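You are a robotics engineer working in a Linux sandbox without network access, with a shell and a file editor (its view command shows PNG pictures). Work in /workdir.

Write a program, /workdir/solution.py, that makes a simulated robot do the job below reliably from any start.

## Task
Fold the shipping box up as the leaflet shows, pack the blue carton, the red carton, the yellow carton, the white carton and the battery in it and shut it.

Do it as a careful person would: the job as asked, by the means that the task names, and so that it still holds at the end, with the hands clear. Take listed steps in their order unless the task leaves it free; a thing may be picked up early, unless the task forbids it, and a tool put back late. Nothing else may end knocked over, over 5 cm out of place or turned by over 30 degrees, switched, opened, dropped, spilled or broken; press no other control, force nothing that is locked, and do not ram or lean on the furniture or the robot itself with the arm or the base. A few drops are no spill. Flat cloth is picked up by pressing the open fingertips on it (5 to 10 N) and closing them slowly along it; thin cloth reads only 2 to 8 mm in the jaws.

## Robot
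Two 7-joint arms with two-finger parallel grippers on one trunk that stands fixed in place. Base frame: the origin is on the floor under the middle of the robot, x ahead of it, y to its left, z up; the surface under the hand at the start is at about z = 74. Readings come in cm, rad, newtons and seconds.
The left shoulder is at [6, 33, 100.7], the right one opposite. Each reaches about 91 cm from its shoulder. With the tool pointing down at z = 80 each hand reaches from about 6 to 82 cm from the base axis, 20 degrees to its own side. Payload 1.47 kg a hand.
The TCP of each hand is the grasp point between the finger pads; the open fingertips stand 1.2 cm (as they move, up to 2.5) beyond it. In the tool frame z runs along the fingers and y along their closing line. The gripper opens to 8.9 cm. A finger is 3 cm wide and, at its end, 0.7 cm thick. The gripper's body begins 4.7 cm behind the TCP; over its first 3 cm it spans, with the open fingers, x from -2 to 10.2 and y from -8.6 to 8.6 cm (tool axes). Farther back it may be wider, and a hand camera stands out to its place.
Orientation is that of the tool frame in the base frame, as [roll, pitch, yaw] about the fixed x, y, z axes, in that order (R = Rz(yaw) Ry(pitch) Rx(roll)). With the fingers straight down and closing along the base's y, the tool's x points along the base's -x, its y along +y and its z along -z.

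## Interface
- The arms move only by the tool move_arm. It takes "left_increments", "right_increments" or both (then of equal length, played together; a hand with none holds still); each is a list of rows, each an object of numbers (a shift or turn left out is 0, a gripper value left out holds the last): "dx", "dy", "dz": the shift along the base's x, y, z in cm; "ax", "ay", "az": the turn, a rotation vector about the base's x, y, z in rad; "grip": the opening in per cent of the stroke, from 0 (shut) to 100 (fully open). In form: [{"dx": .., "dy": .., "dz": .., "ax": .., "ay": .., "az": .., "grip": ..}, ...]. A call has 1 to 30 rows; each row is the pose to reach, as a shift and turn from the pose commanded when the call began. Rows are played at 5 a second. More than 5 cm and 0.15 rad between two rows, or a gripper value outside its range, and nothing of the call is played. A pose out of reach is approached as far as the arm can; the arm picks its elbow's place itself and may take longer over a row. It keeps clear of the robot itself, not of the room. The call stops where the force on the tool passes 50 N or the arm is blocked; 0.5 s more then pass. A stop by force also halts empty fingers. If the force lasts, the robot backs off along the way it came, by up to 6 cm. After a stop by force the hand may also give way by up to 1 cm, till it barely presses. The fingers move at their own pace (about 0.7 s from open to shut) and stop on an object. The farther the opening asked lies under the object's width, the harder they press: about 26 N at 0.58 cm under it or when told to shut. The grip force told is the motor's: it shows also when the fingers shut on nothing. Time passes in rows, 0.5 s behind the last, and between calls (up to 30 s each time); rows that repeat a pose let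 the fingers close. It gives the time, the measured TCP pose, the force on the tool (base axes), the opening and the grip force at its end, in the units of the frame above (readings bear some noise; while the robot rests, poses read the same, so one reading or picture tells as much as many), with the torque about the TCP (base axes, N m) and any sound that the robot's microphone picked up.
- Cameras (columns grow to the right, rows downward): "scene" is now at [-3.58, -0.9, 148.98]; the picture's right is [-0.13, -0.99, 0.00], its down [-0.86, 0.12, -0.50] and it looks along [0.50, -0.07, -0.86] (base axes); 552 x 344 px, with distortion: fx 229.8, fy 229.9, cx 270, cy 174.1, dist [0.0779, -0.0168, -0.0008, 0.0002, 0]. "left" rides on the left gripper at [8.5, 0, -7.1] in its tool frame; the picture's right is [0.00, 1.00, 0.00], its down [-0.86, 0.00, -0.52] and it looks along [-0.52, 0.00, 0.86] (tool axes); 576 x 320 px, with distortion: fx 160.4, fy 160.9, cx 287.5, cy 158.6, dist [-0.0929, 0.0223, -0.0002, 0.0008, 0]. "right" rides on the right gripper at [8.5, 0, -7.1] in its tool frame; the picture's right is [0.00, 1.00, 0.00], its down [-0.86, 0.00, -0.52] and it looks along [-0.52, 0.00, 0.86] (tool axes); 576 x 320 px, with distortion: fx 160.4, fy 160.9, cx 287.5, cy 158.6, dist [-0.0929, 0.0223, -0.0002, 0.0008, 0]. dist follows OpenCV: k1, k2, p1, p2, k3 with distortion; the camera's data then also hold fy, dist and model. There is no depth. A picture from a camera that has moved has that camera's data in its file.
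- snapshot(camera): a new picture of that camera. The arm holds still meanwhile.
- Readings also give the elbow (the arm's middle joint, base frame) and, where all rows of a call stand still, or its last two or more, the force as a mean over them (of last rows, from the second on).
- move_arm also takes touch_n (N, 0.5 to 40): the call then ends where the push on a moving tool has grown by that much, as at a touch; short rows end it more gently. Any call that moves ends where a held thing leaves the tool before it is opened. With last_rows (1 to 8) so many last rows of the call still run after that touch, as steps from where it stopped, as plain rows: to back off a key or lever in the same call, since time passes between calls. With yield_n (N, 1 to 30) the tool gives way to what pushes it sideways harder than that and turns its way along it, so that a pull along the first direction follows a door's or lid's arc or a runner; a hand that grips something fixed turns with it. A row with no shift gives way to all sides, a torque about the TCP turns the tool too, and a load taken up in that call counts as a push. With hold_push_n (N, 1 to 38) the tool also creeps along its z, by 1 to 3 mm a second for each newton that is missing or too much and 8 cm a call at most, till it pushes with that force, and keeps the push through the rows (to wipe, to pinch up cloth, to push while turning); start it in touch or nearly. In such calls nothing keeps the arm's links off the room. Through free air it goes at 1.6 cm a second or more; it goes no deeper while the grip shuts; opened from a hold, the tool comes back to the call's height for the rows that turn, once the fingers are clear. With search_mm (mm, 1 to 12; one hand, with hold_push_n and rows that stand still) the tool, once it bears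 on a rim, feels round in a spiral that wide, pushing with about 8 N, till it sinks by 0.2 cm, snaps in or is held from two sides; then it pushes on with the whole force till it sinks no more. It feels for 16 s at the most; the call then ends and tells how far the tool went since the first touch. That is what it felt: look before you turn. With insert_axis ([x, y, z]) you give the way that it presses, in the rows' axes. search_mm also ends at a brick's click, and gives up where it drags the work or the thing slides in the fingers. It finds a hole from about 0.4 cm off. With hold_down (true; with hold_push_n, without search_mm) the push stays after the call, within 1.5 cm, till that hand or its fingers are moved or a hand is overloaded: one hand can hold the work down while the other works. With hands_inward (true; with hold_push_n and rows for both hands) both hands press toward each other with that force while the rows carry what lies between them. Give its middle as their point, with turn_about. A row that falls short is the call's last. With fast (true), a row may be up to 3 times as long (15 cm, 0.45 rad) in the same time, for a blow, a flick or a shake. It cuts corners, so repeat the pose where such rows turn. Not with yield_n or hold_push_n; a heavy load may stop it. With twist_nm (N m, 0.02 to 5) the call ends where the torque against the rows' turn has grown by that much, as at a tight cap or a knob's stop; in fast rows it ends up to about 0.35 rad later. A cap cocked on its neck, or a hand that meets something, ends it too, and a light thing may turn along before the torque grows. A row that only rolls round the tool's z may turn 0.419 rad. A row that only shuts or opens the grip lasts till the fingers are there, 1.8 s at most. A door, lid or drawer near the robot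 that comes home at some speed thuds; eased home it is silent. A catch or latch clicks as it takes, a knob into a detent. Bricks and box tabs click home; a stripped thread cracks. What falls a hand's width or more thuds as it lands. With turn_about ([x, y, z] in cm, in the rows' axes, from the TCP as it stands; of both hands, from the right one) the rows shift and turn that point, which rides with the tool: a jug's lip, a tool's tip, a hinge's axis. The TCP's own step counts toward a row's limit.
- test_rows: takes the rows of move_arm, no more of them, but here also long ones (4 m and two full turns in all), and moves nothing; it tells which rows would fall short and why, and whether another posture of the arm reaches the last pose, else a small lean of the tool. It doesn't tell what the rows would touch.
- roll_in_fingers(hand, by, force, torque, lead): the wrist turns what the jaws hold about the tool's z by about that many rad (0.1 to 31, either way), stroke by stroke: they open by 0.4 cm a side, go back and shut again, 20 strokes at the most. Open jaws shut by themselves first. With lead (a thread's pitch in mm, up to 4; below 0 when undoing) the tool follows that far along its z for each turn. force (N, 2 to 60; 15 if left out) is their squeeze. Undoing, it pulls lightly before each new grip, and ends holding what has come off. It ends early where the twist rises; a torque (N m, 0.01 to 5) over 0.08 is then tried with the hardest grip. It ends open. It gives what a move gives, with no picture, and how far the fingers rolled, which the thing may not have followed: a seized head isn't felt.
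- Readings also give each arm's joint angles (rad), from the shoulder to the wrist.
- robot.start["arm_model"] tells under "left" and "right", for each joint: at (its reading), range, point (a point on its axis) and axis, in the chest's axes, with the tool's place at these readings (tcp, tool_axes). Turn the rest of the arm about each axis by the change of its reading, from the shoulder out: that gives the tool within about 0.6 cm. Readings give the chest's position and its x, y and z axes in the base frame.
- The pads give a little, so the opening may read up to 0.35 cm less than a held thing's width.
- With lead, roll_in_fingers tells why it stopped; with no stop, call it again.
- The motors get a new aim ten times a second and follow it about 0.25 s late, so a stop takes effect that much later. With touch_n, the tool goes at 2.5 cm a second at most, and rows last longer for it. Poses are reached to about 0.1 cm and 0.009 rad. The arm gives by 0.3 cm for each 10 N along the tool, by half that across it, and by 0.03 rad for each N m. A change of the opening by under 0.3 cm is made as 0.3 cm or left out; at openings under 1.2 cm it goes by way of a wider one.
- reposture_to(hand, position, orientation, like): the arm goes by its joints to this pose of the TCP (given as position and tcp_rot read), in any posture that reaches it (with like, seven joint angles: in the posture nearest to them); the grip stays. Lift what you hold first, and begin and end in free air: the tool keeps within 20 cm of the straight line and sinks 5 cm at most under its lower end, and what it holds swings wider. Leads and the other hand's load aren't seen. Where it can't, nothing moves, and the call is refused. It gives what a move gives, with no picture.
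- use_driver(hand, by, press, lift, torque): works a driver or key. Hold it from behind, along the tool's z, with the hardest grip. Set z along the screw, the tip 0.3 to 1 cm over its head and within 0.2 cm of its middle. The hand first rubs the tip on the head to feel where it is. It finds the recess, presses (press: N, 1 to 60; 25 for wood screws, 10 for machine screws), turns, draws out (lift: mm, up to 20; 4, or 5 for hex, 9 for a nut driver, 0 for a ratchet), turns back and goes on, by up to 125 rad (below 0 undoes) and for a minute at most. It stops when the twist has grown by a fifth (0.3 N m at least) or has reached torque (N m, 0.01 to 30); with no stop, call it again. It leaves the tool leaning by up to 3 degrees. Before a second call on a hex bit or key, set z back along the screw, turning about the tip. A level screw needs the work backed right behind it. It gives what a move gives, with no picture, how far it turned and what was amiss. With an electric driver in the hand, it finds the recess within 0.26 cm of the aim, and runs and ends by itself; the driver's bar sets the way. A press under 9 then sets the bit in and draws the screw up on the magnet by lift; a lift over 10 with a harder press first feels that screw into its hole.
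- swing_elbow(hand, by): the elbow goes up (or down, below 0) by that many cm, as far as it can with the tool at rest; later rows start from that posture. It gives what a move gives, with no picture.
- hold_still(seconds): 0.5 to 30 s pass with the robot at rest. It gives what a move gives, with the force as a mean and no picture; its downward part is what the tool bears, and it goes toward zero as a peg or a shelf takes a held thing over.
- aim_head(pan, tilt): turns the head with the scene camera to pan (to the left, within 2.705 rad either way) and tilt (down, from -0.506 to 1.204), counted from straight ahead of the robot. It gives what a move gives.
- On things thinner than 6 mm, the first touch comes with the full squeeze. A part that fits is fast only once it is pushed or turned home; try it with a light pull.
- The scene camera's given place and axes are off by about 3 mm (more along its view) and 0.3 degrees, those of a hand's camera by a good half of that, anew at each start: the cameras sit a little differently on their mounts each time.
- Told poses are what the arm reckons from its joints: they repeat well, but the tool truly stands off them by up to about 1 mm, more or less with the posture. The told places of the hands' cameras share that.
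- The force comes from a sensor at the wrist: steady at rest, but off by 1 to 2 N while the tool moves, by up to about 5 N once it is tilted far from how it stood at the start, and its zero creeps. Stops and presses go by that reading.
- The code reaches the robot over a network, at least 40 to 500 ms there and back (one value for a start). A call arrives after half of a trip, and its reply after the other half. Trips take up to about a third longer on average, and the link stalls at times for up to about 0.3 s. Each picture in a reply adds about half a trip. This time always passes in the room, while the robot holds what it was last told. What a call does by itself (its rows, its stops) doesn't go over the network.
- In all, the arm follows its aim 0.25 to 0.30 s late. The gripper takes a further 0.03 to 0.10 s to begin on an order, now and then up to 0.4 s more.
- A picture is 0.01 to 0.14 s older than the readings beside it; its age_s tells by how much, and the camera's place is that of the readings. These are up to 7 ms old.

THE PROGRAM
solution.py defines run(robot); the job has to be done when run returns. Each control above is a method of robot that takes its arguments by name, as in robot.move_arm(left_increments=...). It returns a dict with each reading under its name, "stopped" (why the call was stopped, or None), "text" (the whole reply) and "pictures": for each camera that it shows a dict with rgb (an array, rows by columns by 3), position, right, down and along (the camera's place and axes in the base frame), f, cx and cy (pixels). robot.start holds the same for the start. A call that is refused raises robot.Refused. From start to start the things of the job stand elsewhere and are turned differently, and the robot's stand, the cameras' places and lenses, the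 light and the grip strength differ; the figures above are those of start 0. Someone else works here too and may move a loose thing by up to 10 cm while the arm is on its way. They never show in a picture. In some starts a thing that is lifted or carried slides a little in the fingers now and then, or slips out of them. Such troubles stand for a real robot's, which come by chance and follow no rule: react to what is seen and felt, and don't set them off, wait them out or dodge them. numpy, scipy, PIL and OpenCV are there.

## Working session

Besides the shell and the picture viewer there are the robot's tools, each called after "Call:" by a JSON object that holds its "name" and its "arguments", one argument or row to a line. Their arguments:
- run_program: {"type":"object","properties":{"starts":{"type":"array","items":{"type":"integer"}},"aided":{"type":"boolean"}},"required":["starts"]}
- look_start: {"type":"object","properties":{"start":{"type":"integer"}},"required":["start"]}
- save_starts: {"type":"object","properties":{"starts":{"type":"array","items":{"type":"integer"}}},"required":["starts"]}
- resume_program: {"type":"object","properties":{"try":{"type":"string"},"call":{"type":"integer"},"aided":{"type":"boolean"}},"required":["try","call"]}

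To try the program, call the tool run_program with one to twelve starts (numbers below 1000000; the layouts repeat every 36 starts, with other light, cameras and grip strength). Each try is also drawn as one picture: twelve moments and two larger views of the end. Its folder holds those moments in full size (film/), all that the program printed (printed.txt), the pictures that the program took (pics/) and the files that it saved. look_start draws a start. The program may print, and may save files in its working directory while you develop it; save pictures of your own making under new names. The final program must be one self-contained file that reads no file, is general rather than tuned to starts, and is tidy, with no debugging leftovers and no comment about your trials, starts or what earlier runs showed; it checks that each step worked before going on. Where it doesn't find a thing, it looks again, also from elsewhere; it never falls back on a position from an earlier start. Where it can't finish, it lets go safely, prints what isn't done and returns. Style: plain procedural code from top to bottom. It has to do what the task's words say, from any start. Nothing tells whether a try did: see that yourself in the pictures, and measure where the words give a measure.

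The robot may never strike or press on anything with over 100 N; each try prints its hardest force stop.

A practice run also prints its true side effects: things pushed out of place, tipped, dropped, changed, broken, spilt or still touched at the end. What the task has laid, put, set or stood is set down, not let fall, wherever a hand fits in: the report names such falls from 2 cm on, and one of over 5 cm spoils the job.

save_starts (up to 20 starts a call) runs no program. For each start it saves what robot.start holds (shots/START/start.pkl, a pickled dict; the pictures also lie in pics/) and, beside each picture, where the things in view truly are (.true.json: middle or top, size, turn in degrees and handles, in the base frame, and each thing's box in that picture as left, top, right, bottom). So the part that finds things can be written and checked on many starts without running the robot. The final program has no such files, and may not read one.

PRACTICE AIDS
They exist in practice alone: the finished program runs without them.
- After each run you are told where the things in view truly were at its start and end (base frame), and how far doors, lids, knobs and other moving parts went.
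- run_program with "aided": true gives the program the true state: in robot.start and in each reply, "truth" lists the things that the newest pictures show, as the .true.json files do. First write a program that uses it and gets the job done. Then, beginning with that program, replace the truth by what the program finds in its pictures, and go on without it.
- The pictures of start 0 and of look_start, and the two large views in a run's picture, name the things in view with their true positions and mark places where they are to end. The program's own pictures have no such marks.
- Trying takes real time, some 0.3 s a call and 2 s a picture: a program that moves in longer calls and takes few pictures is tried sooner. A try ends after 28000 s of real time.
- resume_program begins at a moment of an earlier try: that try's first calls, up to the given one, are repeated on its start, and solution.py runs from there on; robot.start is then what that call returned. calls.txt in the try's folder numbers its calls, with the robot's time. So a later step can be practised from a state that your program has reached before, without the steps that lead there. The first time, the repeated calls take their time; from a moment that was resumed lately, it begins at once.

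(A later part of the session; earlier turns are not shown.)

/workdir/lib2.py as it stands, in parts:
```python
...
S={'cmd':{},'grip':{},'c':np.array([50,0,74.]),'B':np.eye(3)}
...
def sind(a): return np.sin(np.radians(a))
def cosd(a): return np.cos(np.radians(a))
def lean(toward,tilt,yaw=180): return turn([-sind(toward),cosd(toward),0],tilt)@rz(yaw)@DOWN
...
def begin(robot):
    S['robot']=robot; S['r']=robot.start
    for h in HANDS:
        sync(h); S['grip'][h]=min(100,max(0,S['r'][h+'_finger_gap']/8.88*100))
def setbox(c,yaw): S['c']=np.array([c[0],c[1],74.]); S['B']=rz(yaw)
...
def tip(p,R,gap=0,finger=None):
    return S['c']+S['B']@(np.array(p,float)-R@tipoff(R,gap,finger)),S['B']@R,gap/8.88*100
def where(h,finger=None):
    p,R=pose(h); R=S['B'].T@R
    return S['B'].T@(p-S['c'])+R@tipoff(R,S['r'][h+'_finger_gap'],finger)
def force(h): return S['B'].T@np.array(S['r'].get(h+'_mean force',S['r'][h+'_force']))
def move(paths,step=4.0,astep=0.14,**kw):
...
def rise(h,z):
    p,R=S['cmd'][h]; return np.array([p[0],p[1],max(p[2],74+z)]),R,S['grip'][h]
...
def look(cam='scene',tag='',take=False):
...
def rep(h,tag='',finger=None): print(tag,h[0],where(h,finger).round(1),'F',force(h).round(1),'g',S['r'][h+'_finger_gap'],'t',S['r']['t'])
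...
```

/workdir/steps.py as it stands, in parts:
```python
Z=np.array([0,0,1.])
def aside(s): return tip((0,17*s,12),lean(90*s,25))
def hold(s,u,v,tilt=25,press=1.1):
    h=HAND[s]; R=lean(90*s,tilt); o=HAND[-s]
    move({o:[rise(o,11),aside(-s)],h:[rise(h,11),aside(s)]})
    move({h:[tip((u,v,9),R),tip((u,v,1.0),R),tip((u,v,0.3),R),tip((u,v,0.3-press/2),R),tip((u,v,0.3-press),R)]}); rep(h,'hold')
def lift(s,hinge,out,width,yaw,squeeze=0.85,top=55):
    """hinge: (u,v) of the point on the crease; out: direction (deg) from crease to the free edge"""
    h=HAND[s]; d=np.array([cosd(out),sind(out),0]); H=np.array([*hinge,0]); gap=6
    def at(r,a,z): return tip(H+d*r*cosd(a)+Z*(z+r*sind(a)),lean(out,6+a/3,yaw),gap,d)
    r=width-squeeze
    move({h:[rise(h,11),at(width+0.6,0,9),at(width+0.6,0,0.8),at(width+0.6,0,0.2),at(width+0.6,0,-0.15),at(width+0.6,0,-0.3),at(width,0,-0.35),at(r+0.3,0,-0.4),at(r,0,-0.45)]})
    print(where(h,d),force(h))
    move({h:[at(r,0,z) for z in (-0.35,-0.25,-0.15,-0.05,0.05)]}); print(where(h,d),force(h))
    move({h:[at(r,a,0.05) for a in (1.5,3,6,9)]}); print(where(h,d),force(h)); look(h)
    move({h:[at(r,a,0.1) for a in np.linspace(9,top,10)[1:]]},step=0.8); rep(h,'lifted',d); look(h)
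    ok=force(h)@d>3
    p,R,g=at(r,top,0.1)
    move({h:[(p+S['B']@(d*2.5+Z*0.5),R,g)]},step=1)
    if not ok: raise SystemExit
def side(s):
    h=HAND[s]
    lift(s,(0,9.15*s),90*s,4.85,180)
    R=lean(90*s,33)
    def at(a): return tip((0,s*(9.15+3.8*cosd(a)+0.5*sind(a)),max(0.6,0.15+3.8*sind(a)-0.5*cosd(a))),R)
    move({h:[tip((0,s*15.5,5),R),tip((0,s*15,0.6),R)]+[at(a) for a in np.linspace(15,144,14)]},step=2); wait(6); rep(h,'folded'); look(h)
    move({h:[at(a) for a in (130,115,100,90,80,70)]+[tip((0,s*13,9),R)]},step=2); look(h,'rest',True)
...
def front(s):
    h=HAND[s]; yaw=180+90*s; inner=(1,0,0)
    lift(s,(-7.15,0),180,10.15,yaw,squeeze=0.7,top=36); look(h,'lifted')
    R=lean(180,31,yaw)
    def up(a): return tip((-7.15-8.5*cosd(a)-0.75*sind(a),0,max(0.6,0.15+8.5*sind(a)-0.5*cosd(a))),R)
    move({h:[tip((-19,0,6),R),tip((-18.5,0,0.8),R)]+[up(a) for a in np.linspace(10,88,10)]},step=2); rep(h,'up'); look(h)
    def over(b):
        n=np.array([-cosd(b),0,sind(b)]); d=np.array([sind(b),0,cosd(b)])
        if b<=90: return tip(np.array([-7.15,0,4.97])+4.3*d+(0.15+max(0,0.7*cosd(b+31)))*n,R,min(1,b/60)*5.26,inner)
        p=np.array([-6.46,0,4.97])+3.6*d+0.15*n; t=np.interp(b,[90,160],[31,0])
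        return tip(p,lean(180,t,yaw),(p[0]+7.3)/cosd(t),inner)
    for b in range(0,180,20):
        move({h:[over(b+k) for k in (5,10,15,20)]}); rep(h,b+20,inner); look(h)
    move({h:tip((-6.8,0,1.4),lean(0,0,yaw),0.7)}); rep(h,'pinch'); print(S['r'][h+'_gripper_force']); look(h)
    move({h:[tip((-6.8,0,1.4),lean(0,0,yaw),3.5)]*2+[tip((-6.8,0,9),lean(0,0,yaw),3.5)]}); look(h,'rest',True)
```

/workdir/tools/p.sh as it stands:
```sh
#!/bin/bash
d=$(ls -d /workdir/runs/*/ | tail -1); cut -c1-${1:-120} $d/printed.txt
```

Call:
{"name": "resume_program", "arguments": {
  "try": "023_start26",
  "call": 47,
  "aided": true
}}

```text
start 26: the program ran to its end; ended at 145 s after 17 calls; force stops 1, the hardest at 50 N; side effects: order box is still touched; order box inner is still touched; picture: runs/024_start26/film.png
truly, at the start (base frame, cm): shipping box middle [42.8, -6.5, 74.1], turned -95.0 degrees; carton middle [63.1, -27.7, 75.0], turned 95.0 degrees; shipping box inside top [42.9, -6.5, 74.3], turned -95.0 degrees; carton middle [39.1, 17.5, 75.0], turned 117.0 degrees; carton middle [50.7, -27.2, 74.9], turned -70.0 degrees; carton middle [50.8, 23.1, 75.0], turned -21.0 degrees; battery middle [65.8, 28.1, 74.8], turned -55.0 degrees; polish bottle middle [39.2, 32.0, 78.4], turned -90.0 degrees; shipping box right back ear middle [51.3, -18.9, 74.1], turned to 0.0 degrees (shut 90.0, open 0.0); duster middle [54.8, 36.1, 76.0], its own corners [[48.4, 43.3, 76.8], [53.5, 35.3, 74.1], [51.8, 30.9, 75.9], [60.0, 44.0, 74.1]], 26% lying open; shipping box right lid wing middle [60.7, -18.6, 74.1], turned to 0.0 degrees (shut 90.0, open 0.0); oil bottle middle [39.2, 38.5, 77.8], turned -90.0 degrees; shipping box left side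 middle [43.8, 5.0, 74.1], turned to 0.0 degrees (shut 90.0, open 0.0); shipping box left back ear middle [53.3, 4.1, 74.1], turned to 0.0 degrees (shut 90.0, open 0.0); shipping box right side middle [41.8, -18.1, 74.1], turned to 0.0 degrees (shut 90.0, open 0.0); pick tin middle [32.2, 35.5, 75.4], turned -90.0 degrees
truly, at the end (base frame, cm): shipping box middle [43.8, -6.5, 74.1], turned -95.0 degrees; carton middle [63.1, -27.7, 75.0], turned 95.0 degrees; shipping box inside top [44.0, -6.6, 74.3], turned -95.0 degrees; carton middle [39.1, 17.5, 75.0], turned 117.0 degrees; carton middle [50.7, -27.2, 74.9], turned -70.0 degrees; carton middle [50.8, 23.1, 75.0], turned -21.0 degrees; shipping box inner wall middle [29.1, -5.3, 75.9], turned to 4.8 degrees (shut 90.0, open 0.0); shipping box wall top middle [31.6, -5.5, 75.0], turned to 5.6 degrees (shut 90.0, open 0.0); shipping box front wall middle [34.3, -5.7, 74.5], turned to 9.3 degrees (shut 90.0, open 0.0); shipping box left side middle [44.6, 3.0, 76.5], turned to 80.0 degrees (shut 90.0, open 0.0); shipping box back wall middle [53.3, -7.4, 74.1], turned to 0.1 degrees (shut 90.0, open 0.0); shipping box left front ear middle [37.9, 0.7, 77.0], turned to 96.8 degrees (shut 90.0, open 0.0); shipping box left back ear middle [54.1, 2.2, 76.5], turned to -1.1 degrees (shut 90.0, open 0.0); shipping box right front ear middle [36.8, -12.7, 77.0], turned to 97.4 degrees (shut 90.0, open 0.0); shipping box right side middle [43.0, -16.1, 76.5], turned to 79.5 degrees (shut 90.0, open 0.0); shipping box right back ear middle [52.4, -17.0, 76.5], turned to -1.2 degrees (shut 90.0, open 0.0)
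truly, parts that move: shipping box right back ear turns from 90 (shut) to 0 (open) degrees: 0 at the start, -1.4 to 0 on the way, -1.2 at the end; shipping box right lid wing turns from 90 (shut) to 0 (open) degrees: 0 at the start, 0 to 0 on the way, 0 at the end; shipping box left side turns from 90 (shut) to 0 (open) degrees: 0 at the start, 0 to 135.9 on the way, 80 at the end; shipping box left back ear turns from 90 (shut) to 0 (open) degrees: 0 at the start, -2.9 to 0.2 on the way, -1.1 at the end; shipping box right side turns from 90 (shut) to 0 (open) degrees: 0 at the start, 0 to 86.5 on the way, 79.5 at the end; shipping box back wall turns from 90 (shut) to 0 (open) degrees: 0.1 at the start, 0 to 0.1 on the way, 0.1 at the end; shipping box front wall turns from 90 (shut) to 0 (open) degrees: 0 at the start, 0 to 9.3 on the way, 9.3 at the end; shipping box wall top turns from 90 (shut) to 0 (open) degrees: -0 at the start, -0 to 5.6 on the way, 5.6 at the end
free [-17.94   0.09   0.82] [-0.19 -0.12 -0.3 ] 6.02 [ 0.11 -0.   -0.99] [('in', 1.1), ('wa', 1.3), ('fr', 0.5)]
in [-17.21   0.16   0.03] [-10.19  -2.69  14.  ] 6.37 [ 0.08  0.   -1.  ] 
-0.1 [-17.17   0.16   0.04] [-8.71 -0.34  4.5 ] 6.24 [ 0.09  0.   -1.  ] 
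0.1 [-17.04   0.09   0.07] [-7.4  -0.31  0.1 ] 6.21 [ 0.09 -0.   -1.  ] 
1 [-17.03   0.1    0.24] [-5.64  0.16 -0.5 ] 6.14 [ 0.11 -0.   -0.99] 
2 [-16.97   0.06   0.42] [-6.35  0.19 -0.7 ] 6.14 [ 0.11 -0.   -0.99] [('in', 1.1), ('wa', 1.2), ('fr', 2.9)]
3 [-16.99   0.07   0.54] [-5.8  -0.26 -0.5 ] 6.14 [ 0.11 -0.   -0.99] 
4.5 [-16.93   0.08   0.84] [-5.68 -0.45 -0.4 ] 6.14 [ 0.12  0.   -0.99] [('in', 1.8), ('wa', 2.3), ('fr', 4.4)]
6 [-16.9    0.07   1.02] [-5.64 -0.94 -0.7 ] 6.14 [ 0.13  0.   -0.99] 
8 [-16.85   0.08   1.4 ] [-6.08 -0.49 -0.3 ] 6.14 [ 0.14 -0.   -0.99] [('in', 3.3), ('wa', 3.9), ('fr', 6.1)]
10 [-16.8    0.08   1.68] [-6.07 -0.58 -0.4 ] 6.14 [ 0.15 -0.   -0.99] 
13 [-16.64   0.08   2.2 ] [-4.21 -0.1  -0.3 ] 6.11 [ 0.17 -0.   -0.99] [('in', 4.8), ('wa', 5.6), ('fr', 9.3)]
```

```bash
cd /workdir; cat lib2.py steps.py > solution.py; cat >> solution.py <<'E'
def run(robot):
    begin(robot); setbox((43.6,-6.5),-5.5)
    h='right'; d=np.array([-1.,0,0]); H=np.array([-7.15,0,0]); gap=6
    def at(r,a,z,t=6): return tip(H+d*r*cosd(a)+Z*(z+r*sind(a)),lean(180,t+a/3,90),gap,d)
    move({h:[rise(h,5),at(10.75,0,3),at(10.75,0,0.8)]})
    for sq,angs in [(0.7,(1.5,3,6)),(0.7,(0.6,1.2,1.8,2.5,3.2,4,5,6)),(0.45,(0.6,1.2,1.8,2.5,3.2,4,5,6)),(0.45,(1.5,3,6)),(1.0,(1.5,3,6)),(0.7,(1.5,3,6)),(1.3,(1.5,3,6))]:
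        r=10.15-sq
        move({h:[at(10.75,0,0.2),at(10.75,0,-0.3),at(r,0,-0.45)]+[at(r,0,z) for z in (-0.35,-0.25,-0.15,-0.05,0.05)]},step=0.45)
        a,b=where(h,d),force(h)
        move({h:[at(r,x,0.05) for x in angs]})
        print(sq,len(angs),a,b,where(h,d),force(h),np.array(S['r'][h+'_joint angles']))
        move({h:[at(11.3,6,0.05),at(10.9,0,0.8)]},step=1)
    look(h)
E
```

```text
(no output)
```

Call:
{"name": "resume_program", "arguments": {
  "try": "023_start26",
  "call": 47,
  "aided": true
}}

```text
start 26: the program ran to its end; ended at 172 s after 23 calls; force stops 0; side effects: order box is still touched; picture: runs/025_start26/film.png
truly, at the start (base frame, cm): shipping box middle [42.8, -6.5, 74.1], turned -95.0 degrees; carton middle [63.1, -27.7, 75.0], turned 95.0 degrees; shipping box inside top [42.9, -6.5, 74.3], turned -95.0 degrees; carton middle [39.1, 17.5, 75.0], turned 117.0 degrees; carton middle [50.7, -27.2, 74.9], turned -70.0 degrees; carton middle [50.8, 23.1, 75.0], turned -21.0 degrees; battery middle [65.8, 28.1, 74.8], turned -55.0 degrees; polish bottle middle [39.2, 32.0, 78.4], turned -90.0 degrees; shipping box right back ear middle [51.3, -18.9, 74.1], turned to 0.0 degrees (shut 90.0, open 0.0); duster middle [54.8, 36.1, 76.0], its own corners [[48.4, 43.3, 76.8], [53.5, 35.3, 74.1], [51.8, 30.9, 75.9], [60.0, 44.0, 74.1]], 26% lying open; shipping box right lid wing middle [60.7, -18.6, 74.1], turned to 0.0 degrees (shut 90.0, open 0.0); oil bottle middle [39.2, 38.5, 77.8], turned -90.0 degrees; shipping box left side middle [43.8, 5.0, 74.1], turned to 0.0 degrees (shut 90.0, open 0.0); shipping box left back ear middle [53.3, 4.1, 74.1], turned to 0.0 degrees (shut 90.0, open 0.0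); shipping box right side middle [41.8, -18.1, 74.1], turned to 0.0 degrees (shut 90.0, open 0.0); pick tin middle [32.2, 35.5, 75.4], turned -90.0 degrees
truly, at the end (base frame, cm): shipping box middle [44.2, -6.6, 74.1], turned -94.0 degrees; carton middle [63.1, -27.7, 75.0], turned 95.0 degrees; shipping box inside top [44.4, -6.6, 74.3], turned -94.0 degrees; carton middle [39.1, 17.5, 75.0], turned 117.0 degrees; carton middle [50.7, -27.2, 74.9], turned -70.0 degrees; carton middle [50.8, 23.1, 75.0], turned -21.0 degrees; shipping box inner wall middle [29.3, -5.4, 74.3], turned to 1.2 degrees (shut 90.0, open 0.0); shipping box wall top middle [32.0, -5.6, 74.2], turned to 1.1 degrees (shut 90.0, open 0.0); shipping box front wall middle [34.7, -5.9, 74.2], turned to 0.2 degrees (shut 90.0, open 0.0); shipping box left side middle [45.0, 3.0, 76.5], turned to 79.9 degrees (shut 90.0, open 0.0); shipping box back wall middle [53.8, -7.3, 74.2], turned to 0.1 degrees (shut 90.0, open 0.0); shipping box left front ear middle [38.3, 0.6, 77.0], turned to 96.8 degrees (shut 90.0, open 0.0); shipping box left back ear middle [54.5, 2.3, 76.5], turned to -1.0 degrees (shut 90.0, open 0.0); shipping box right front ear middle [37.3, -12.8, 77.0], turned to 97.3 degrees (shut 90.0, open 0.0); shipping box right side middle [43.5, -16.1, 76.5], turned to 79.5 degrees (shut 90.0, open 0.0); shipping box right back ear middle [53.0, -16.9, 76.5], turned to -1.2 degrees (shut 90.0, open 0.0)
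truly, parts that move: shipping box right back ear turns from 90 (shut) to 0 (open) degrees: 0 at the start, -1.3 to 0 on the way, -1.2 at the end; shipping box right lid wing turns from 90 (shut) to 0 (open) degrees: 0 at the start, 0 to 0 on the way, 0 at the end; shipping box left side turns from 90 (shut) to 0 (open) degrees: 0 at the start, 0 to 80 on the way, 79.9 at the end; shipping box left back ear turns from 90 (shut) to 0 (open) degrees: 0 at the start, -1.1 to 0 on the way, -1 at the end; shipping box right side turns from 90 (shut) to 0 (open) degrees: 0 at the start, 0 to 79.6 on the way, 79.5 at the end; shipping box back wall turns from 90 (shut) to 0 (open) degrees: 0.1 at the start, 0 to 0.1 on the way, 0.1 at the end; shipping box inner wall turns from 90 (shut) to 0 (open) degrees: 1.1 at the start, 0.9 to 2.2 on the way, 1.2 at the end; shipping box wall top turns from 90 (shut) to 0 (open) degrees: 1.3 at the start, 1 to 2.7 on the way, 1.1 at the end
0.7 3 [-16.97   0.1    0.05] [-6.89  0.64  0.4 ] [-16.92   0.1    1.07] [-5.01 -0.18  0.  ] [-0.66 -0.64  1.73  2.61  0.99  0.61  1.9 ]
0.7 8 [-16.98   0.19   0.09] [-6.02  0.93 -0.1 ] [-16.91   0.16   1.02] [-5.13  1.11 -0.4 ] [-0.65 -0.64  1.73  2.61  1.    0.61  1.9 ]
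0.45 8 [-17.     0.15   0.07] [-2.73  1.24  1.3 ] [-16.91   0.08   1.09] [-3.17  0.6  -0.6 ] [-0.64 -0.64  1.72  2.61  0.99  0.61  1.9 ]
0.45 3 [-17.     0.09   0.09] [-2.64  1.35  1.  ] [-16.91   0.09   1.09] [-3.58  0.66 -0.9 ] [-0.65 -0.64  1.72  2.61  1.    0.61  1.9 ]
1.0 3 [-16.81   0.1    0.06] [-8.54 -0.02  0.9 ] [-16.73   0.06   1.  ] [-7.73  0.96 -0.3 ] [-0.67 -0.64  1.73  2.6   1.    0.62  1.88]
0.7 3 [-16.82   0.16   0.07] [-4.1   0.81  1.1 ] [-16.73   0.15   1.03] [-2.97  0.62 -0.8 ] [-0.66 -0.63  1.73  2.61  0.99  0.6   1.9 ]
1.3 3 [-16.57   0.1    0.07] [-9.42 -0.2   1.2 ] [-16.49   0.13   0.92] [-7.78  0.46 -0.4 ] [-0.69 -0.63  1.74  2.6   0.99  0.61  1.89]
  box[44.2, -6.6, 74.1] -4/0  : iw=1 lbe=-1 lfe=97 ls=80 rbe=-1 rfe=97 rs=80 wt=1
```

```bash
cd /workdir; python3 - <<'E'
s=open('steps.py').read()
a=s.index('def aside'); b=s.index('def side')
s=s[:a]+'''def aside(s): return tip((0,17*s,12),lean(90*s,25))
def away(s):
    h=HAND[s]; move({h:[rise(h,11),aside(s)]})
def nudge(h,d):
    p,R=S['cmd'][h]; return p+S['B']@np.array(d,float),R,S['grip'][h]
def hold(s,u,v,tilt=25,press=1.2):
    h=HAND[s]; R=lean(90*s,tilt)
    move({h:[rise(h,11),tip((u,v,9),R),tip((u,v,1.0),R),tip((u,v,0.3),R),tip((u-0.2,v+0.15*s,0.3-press/2),R),tip((u-0.4,v+0.3*s,0.3-press),R)]}); rep(h,'hold')
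def brace(s,push):
    h=HAND[s]; f=force(h)
    move({h:nudge(h,np.r_[(f[:2]-push[:2])/14,(f[2]-28)/30])}); rep(h,'brace')
def lift(s,hinge,out,width,yaw,angles,squeeze=10):
    """hinge: (u,v) of the point on the crease; out: direction (deg) from crease to the free edge"""
    h=HAND[s]; d=np.array([cosd(out),sind(out),0]); H=np.array([*hinge,0]); gap=6
    def at(r,a,z): return tip(H+d*r*cosd(a)+Z*(z+r*sind(a)),lean(out,6+a/3,yaw),gap,d)
    brace(-s,-4*d)
    r=width-0.7
    move({h:[rise(h,11),at(width+0.6,0,9),at(width+0.6,0,0.8),at(width+0.6,0,0.2),at(width+0.6,0,-0.15),at(width+0.6,0,-0.3),at(width,0,-0.35),at(r,0,-0.4)]+[at(r,0,z) for z in (-0.25,-0.15,-0.05,0.05)]})
    print(where(h,d),force(h)); r-=np.clip((squeeze-force(h)@d)/12,-0.5,0.6)
    move({h:[at(r,0,0.05)]*2+[at(r,a,0.05) for a in angles]}); rep(h,'lifted',d); look(h)
    ok=force(h)@d>3
    move({h:nudge(h,d*2.5+Z*0.5)},step=1)
    if not ok: raise SystemExit
'''+s[b:]
s=s.replace("4.85,180)","4.85,180,np.r_[1:15:2,16:53:4])").replace("squeeze=0.7,top=36","np.r_[1:12:1.2,13:30:2]")
open('steps.py','w').write(s)
E
cat lib2.py steps.py > solution.py; cat >> solution.py <<'E'
def run(robot):
  try:
    begin(robot); setbox((43.6,-6.5),-5.5)
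    front(-1); look('scene')
  except SystemExit: pass
E
```

```text
(no output)
```

Call:
{"name": "resume_program", "arguments": {
  "try": "023_start26",
  "call": 47,
  "aided": true
}}

```text
start 26: the program ran to its end; ended at 166 s after 31 calls; force stops 0; side effects: order box is still touched; picture: runs/026_start26/film.png
truly, at the start (base frame, cm): shipping box middle [42.8, -6.5, 74.1], turned -95.0 degrees; carton middle [63.1, -27.7, 75.0], turned 95.0 degrees; shipping box inside top [42.9, -6.5, 74.3], turned -95.0 degrees; carton middle [39.1, 17.5, 75.0], turned 117.0 degrees; carton middle [50.7, -27.2, 74.9], turned -70.0 degrees; carton middle [50.8, 23.1, 75.0], turned -21.0 degrees; battery middle [65.8, 28.1, 74.8], turned -55.0 degrees; polish bottle middle [39.2, 32.0, 78.4], turned -90.0 degrees; shipping box right back ear middle [51.3, -18.9, 74.1], turned to 0.0 degrees (shut 90.0, open 0.0); duster middle [54.8, 36.1, 76.0], its own corners [[48.4, 43.3, 76.8], [53.5, 35.3, 74.1], [51.8, 30.9, 75.9], [60.0, 44.0, 74.1]], 26% lying open; shipping box right lid wing middle [60.7, -18.6, 74.1], turned to 0.0 degrees (shut 90.0, open 0.0); oil bottle middle [39.2, 38.5, 77.8], turned -90.0 degrees; shipping box left side middle [43.8, 5.0, 74.1], turned to 0.0 degrees (shut 90.0, open 0.0); shipping box left back ear middle [53.3, 4.1, 74.1], turned to 0.0 degrees (shut 90.0, open 0.0); shipping box right side middle [41.8, -18.1, 74.1], turned to 0.0 degrees (shut 90.0, open 0.0); pick tin middle [32.2, 35.5, 75.4], turned -90.0 degrees
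truly, at the end (base frame, cm): shipping box middle [43.6, -6.5, 74.1], turned -95.0 degrees; carton middle [63.1, -27.7, 75.0], turned 95.0 degrees; shipping box inside top [43.8, -6.6, 74.3], turned -95.0 degrees; carton middle [39.1, 17.5, 75.0], turned 117.0 degrees; carton middle [50.7, -27.2, 74.9], turned -70.0 degrees; carton middle [50.8, 23.1, 75.0], turned -21.0 degrees; shipping box left side middle [44.5, 3.0, 76.5], turned to 80.0 degrees (shut 90.0, open 0.0); shipping box back wall middle [53.2, -7.4, 74.1], turned to 0.1 degrees (shut 90.0, open 0.0); shipping box left front ear middle [37.8, 0.7, 77.0], turned to 96.8 degrees (shut 90.0, open 0.0); shipping box left back ear middle [54.0, 2.2, 76.5], turned to -1.0 degrees (shut 90.0, open 0.0); shipping box right front ear middle [36.6, -12.7, 77.0], turned to 97.4 degrees (shut 90.0, open 0.0); shipping box front wall middle [34.1, -5.7, 74.3], turned to 3.1 degrees (shut 90.0, open 0.0); shipping box wall top middle [31.4, -5.5, 74.4], turned to -0.5 degrees (shut 90.0, open 0.0); shipping box right side middle [42.8, -16.1, 76.5], turned to 79.5 degrees (shut 90.0, open 0.0); shipping box inner wall middle [28.7, -5.2, 74.5], turned to -0.2 degrees (shut 90.0, open 0.0); shipping box right back ear middle [52.2, -17.0, 76.5], turned to -1.2 degrees (shut 90.0, open 0.0)
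truly, parts that move: shipping box right back ear turns from 90 (shut) to 0 (open) degrees: 0 at the start, -1.3 to 0 on the way, -1.2 at the end; shipping box right lid wing turns from 90 (shut) to 0 (open) degrees: 0 at the start, 0 to 0 on the way, 0 at the end; shipping box left side turns from 90 (shut) to 0 (open) degrees: 0 at the start, 0 to 80 on the way, 80 at the end; shipping box left back ear turns from 90 (shut) to 0 (open) degrees: 0 at the start, -1.1 to 0 on the way, -1 at the end; shipping box right side turns from 90 (shut) to 0 (open) degrees: 0 at the start, 0 to 79.6 on the way, 79.5 at the end; shipping box back wall turns from 90 (shut) to 0 (open) degrees: 0.1 at the start, 0.1 to 0.1 on the way, 0.1 at the end; shipping box inner wall turns from 90 (shut) to 0 (open) degrees: 1.1 at the start, -0.2 to 10.3 on the way, -0.2 at the end; shipping box wall top turns from 90 (shut) to 0 (open) degrees: 1.3 at the start, -0.5 to 11.5 on the way, -0.5 at the end
brace l [2.2 1.6 0.3] F [-0.2  1.7 21.3] g 0.0 t 123.6
[-17.16   0.09   0.08] [-9.91  0.65  0.9 ]
lifted r [-15.7   0.1   4.7] F [-5.  -0.2  0.2] g 6.11 t 132.6
  box[43.6, -6.5, 74.1] -5/0  : fw=19 iw=10 lbe=-1 lfe=97 ls=80 rbe=-1 rfe=97 rs=80 wt=12
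  box[43.6, -6.5, 74.1] -5/0  lifted: fw=3 lbe=-1 lfe=97 ls=80 rbe=-1 rfe=97 rs=80
up r [-8.2  0.1  8.7] F [-0.4  0.4 -0.3] g 0.0 t 139.6
  box[43.6, -6.5, 74.1] -5/0  : fw=3 lbe=-1 lfe=97 ls=80 rbe=-1 rfe=97 rs=80
20 r [-6.3  0.1  9.3] F [-0.7 -0.1 -0.2] g 1.76 t 141.8
  box[43.6, -6.5, 74.1] -5/0  : fw=3 lbe=-1 lfe=97 ls=80 rbe=-1 rfe=97 rs=80
40 r [-4.6  0.1  8.6] F [-0.6  0.  -0.4] g 3.49 t 144.0
  box[43.6, -6.5, 74.1] -5/0  : fw=3 lbe=-1 lfe=97 ls=80 rbe=-1 rfe=97 rs=80
60 r [-3.5  0.1  7.3] F [-0.5  0.3 -0.1] g 5.28 t 146.2
  box[43.6, -6.5, 74.1] -5/0  : fw=3 lbe=-1 lfe=97 ls=80 rbe=-1 rfe=97 rs=80
80 r [-2.9  0.1  5.9] F [-0.4  0.1 -0.1] g 5.28 t 148.4
  box[43.6, -6.5, 74.1] -5/0  : fw=3 lbe=-1 lfe=97 ls=80 rbe=-1 rfe=97 rs=80
100 r [-2.8  0.1  4.6] F [-0.6  0.  -0.2] g 4.96 t 150.6
  box[43.6, -6.5, 74.1] -5/0  : fw=3 lbe=-1 lfe=97 ls=80 rbe=-1 rfe=97 rs=80
120 r [-3.2  0.1  3.4] F [-0.3  0.3 -0.3] g 4.29 t 152.8
  box[43.6, -6.5, 74.1] -5/0  : fw=3 lbe=-1 lfe=97 ls=80 rbe=-1 rfe=97 rs=80
140 r [-4.1  0.1  2.3] F [-0.3  0.3  0. ] g 3.33 t 155.1
  box[43.6, -6.5, 74.1] -5/0  : fw=3 lbe=-1 lfe=97 ls=80 rbe=-1 rfe=97 rs=80
160 r [-5.1  0.1  1.7] F [-0.7  0.1 -0.1] g 2.18 t 157.4
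  box[43.6, -6.5, 74.1] -5/0  : fw=3 lbe=-1 lfe=97 ls=80 rbe=-1 rfe=97 rs=80
180 r [-6.3  0.1  1.4] F [-0.1  0.2 -0.4] g 0.93 t 159.5
  box[43.6, -6.5, 74.1] -5/0  : fw=3 lbe=-1 lfe=97 ls=80 rbe=-1 rfe=97 rs=80
pinch r [-6.8  0.1  1.5] F [-0.2  0.2 -0.4] g 0.77 t 161.7
0.0
  box[43.6, -6.5, 74.1] -5/0  : fw=3 lbe=-1 lfe=97 ls=80 rbe=-1 rfe=97 rs=80
  box[43.6, -6.5, 74.1] -5/0  rest: fw=3 lbe=-1 lfe=97 ls=80 rbe=-1 rfe=97 rs=80
  box[43.6, -6.5, 74.1] -5/0  : fw=3 lbe=-1 lfe=97 ls=80 rbe=-1 rfe=97 rs=80
```

```bash
cd /workdir; tools/p.sh 200 | head -8
```

```text
brace l [2.2 1.6 0.3] F [-0.2  1.7 21.3] g 0.0 t 123.6
[-17.16   0.09   0.08] [-9.91  0.65  0.9 ]
lifted r [-15.7   0.1   4.7] F [-5.  -0.2  0.2] g 6.11 t 132.6
  box[43.6, -6.5, 74.1] -5/0  : fw=19 iw=10 lbe=-1 lfe=97 ls=80 rbe=-1 rfe=97 rs=80 wt=12
  box[43.6, -6.5, 74.1] -5/0  lifted: fw=3 lbe=-1 lfe=97 ls=80 rbe=-1 rfe=97 rs=80
up r [-8.2  0.1  8.7] F [-0.4  0.4 -0.3] g 0.0 t 139.6
  box[43.6, -6.5, 74.1] -5/0  : fw=3 lbe=-1 lfe=97 ls=80 rbe=-1 rfe=97 rs=80
20 r [-6.3  0.1  9.3] F [-0.7 -0.1 -0.2] g 1.76 t 141.8
```

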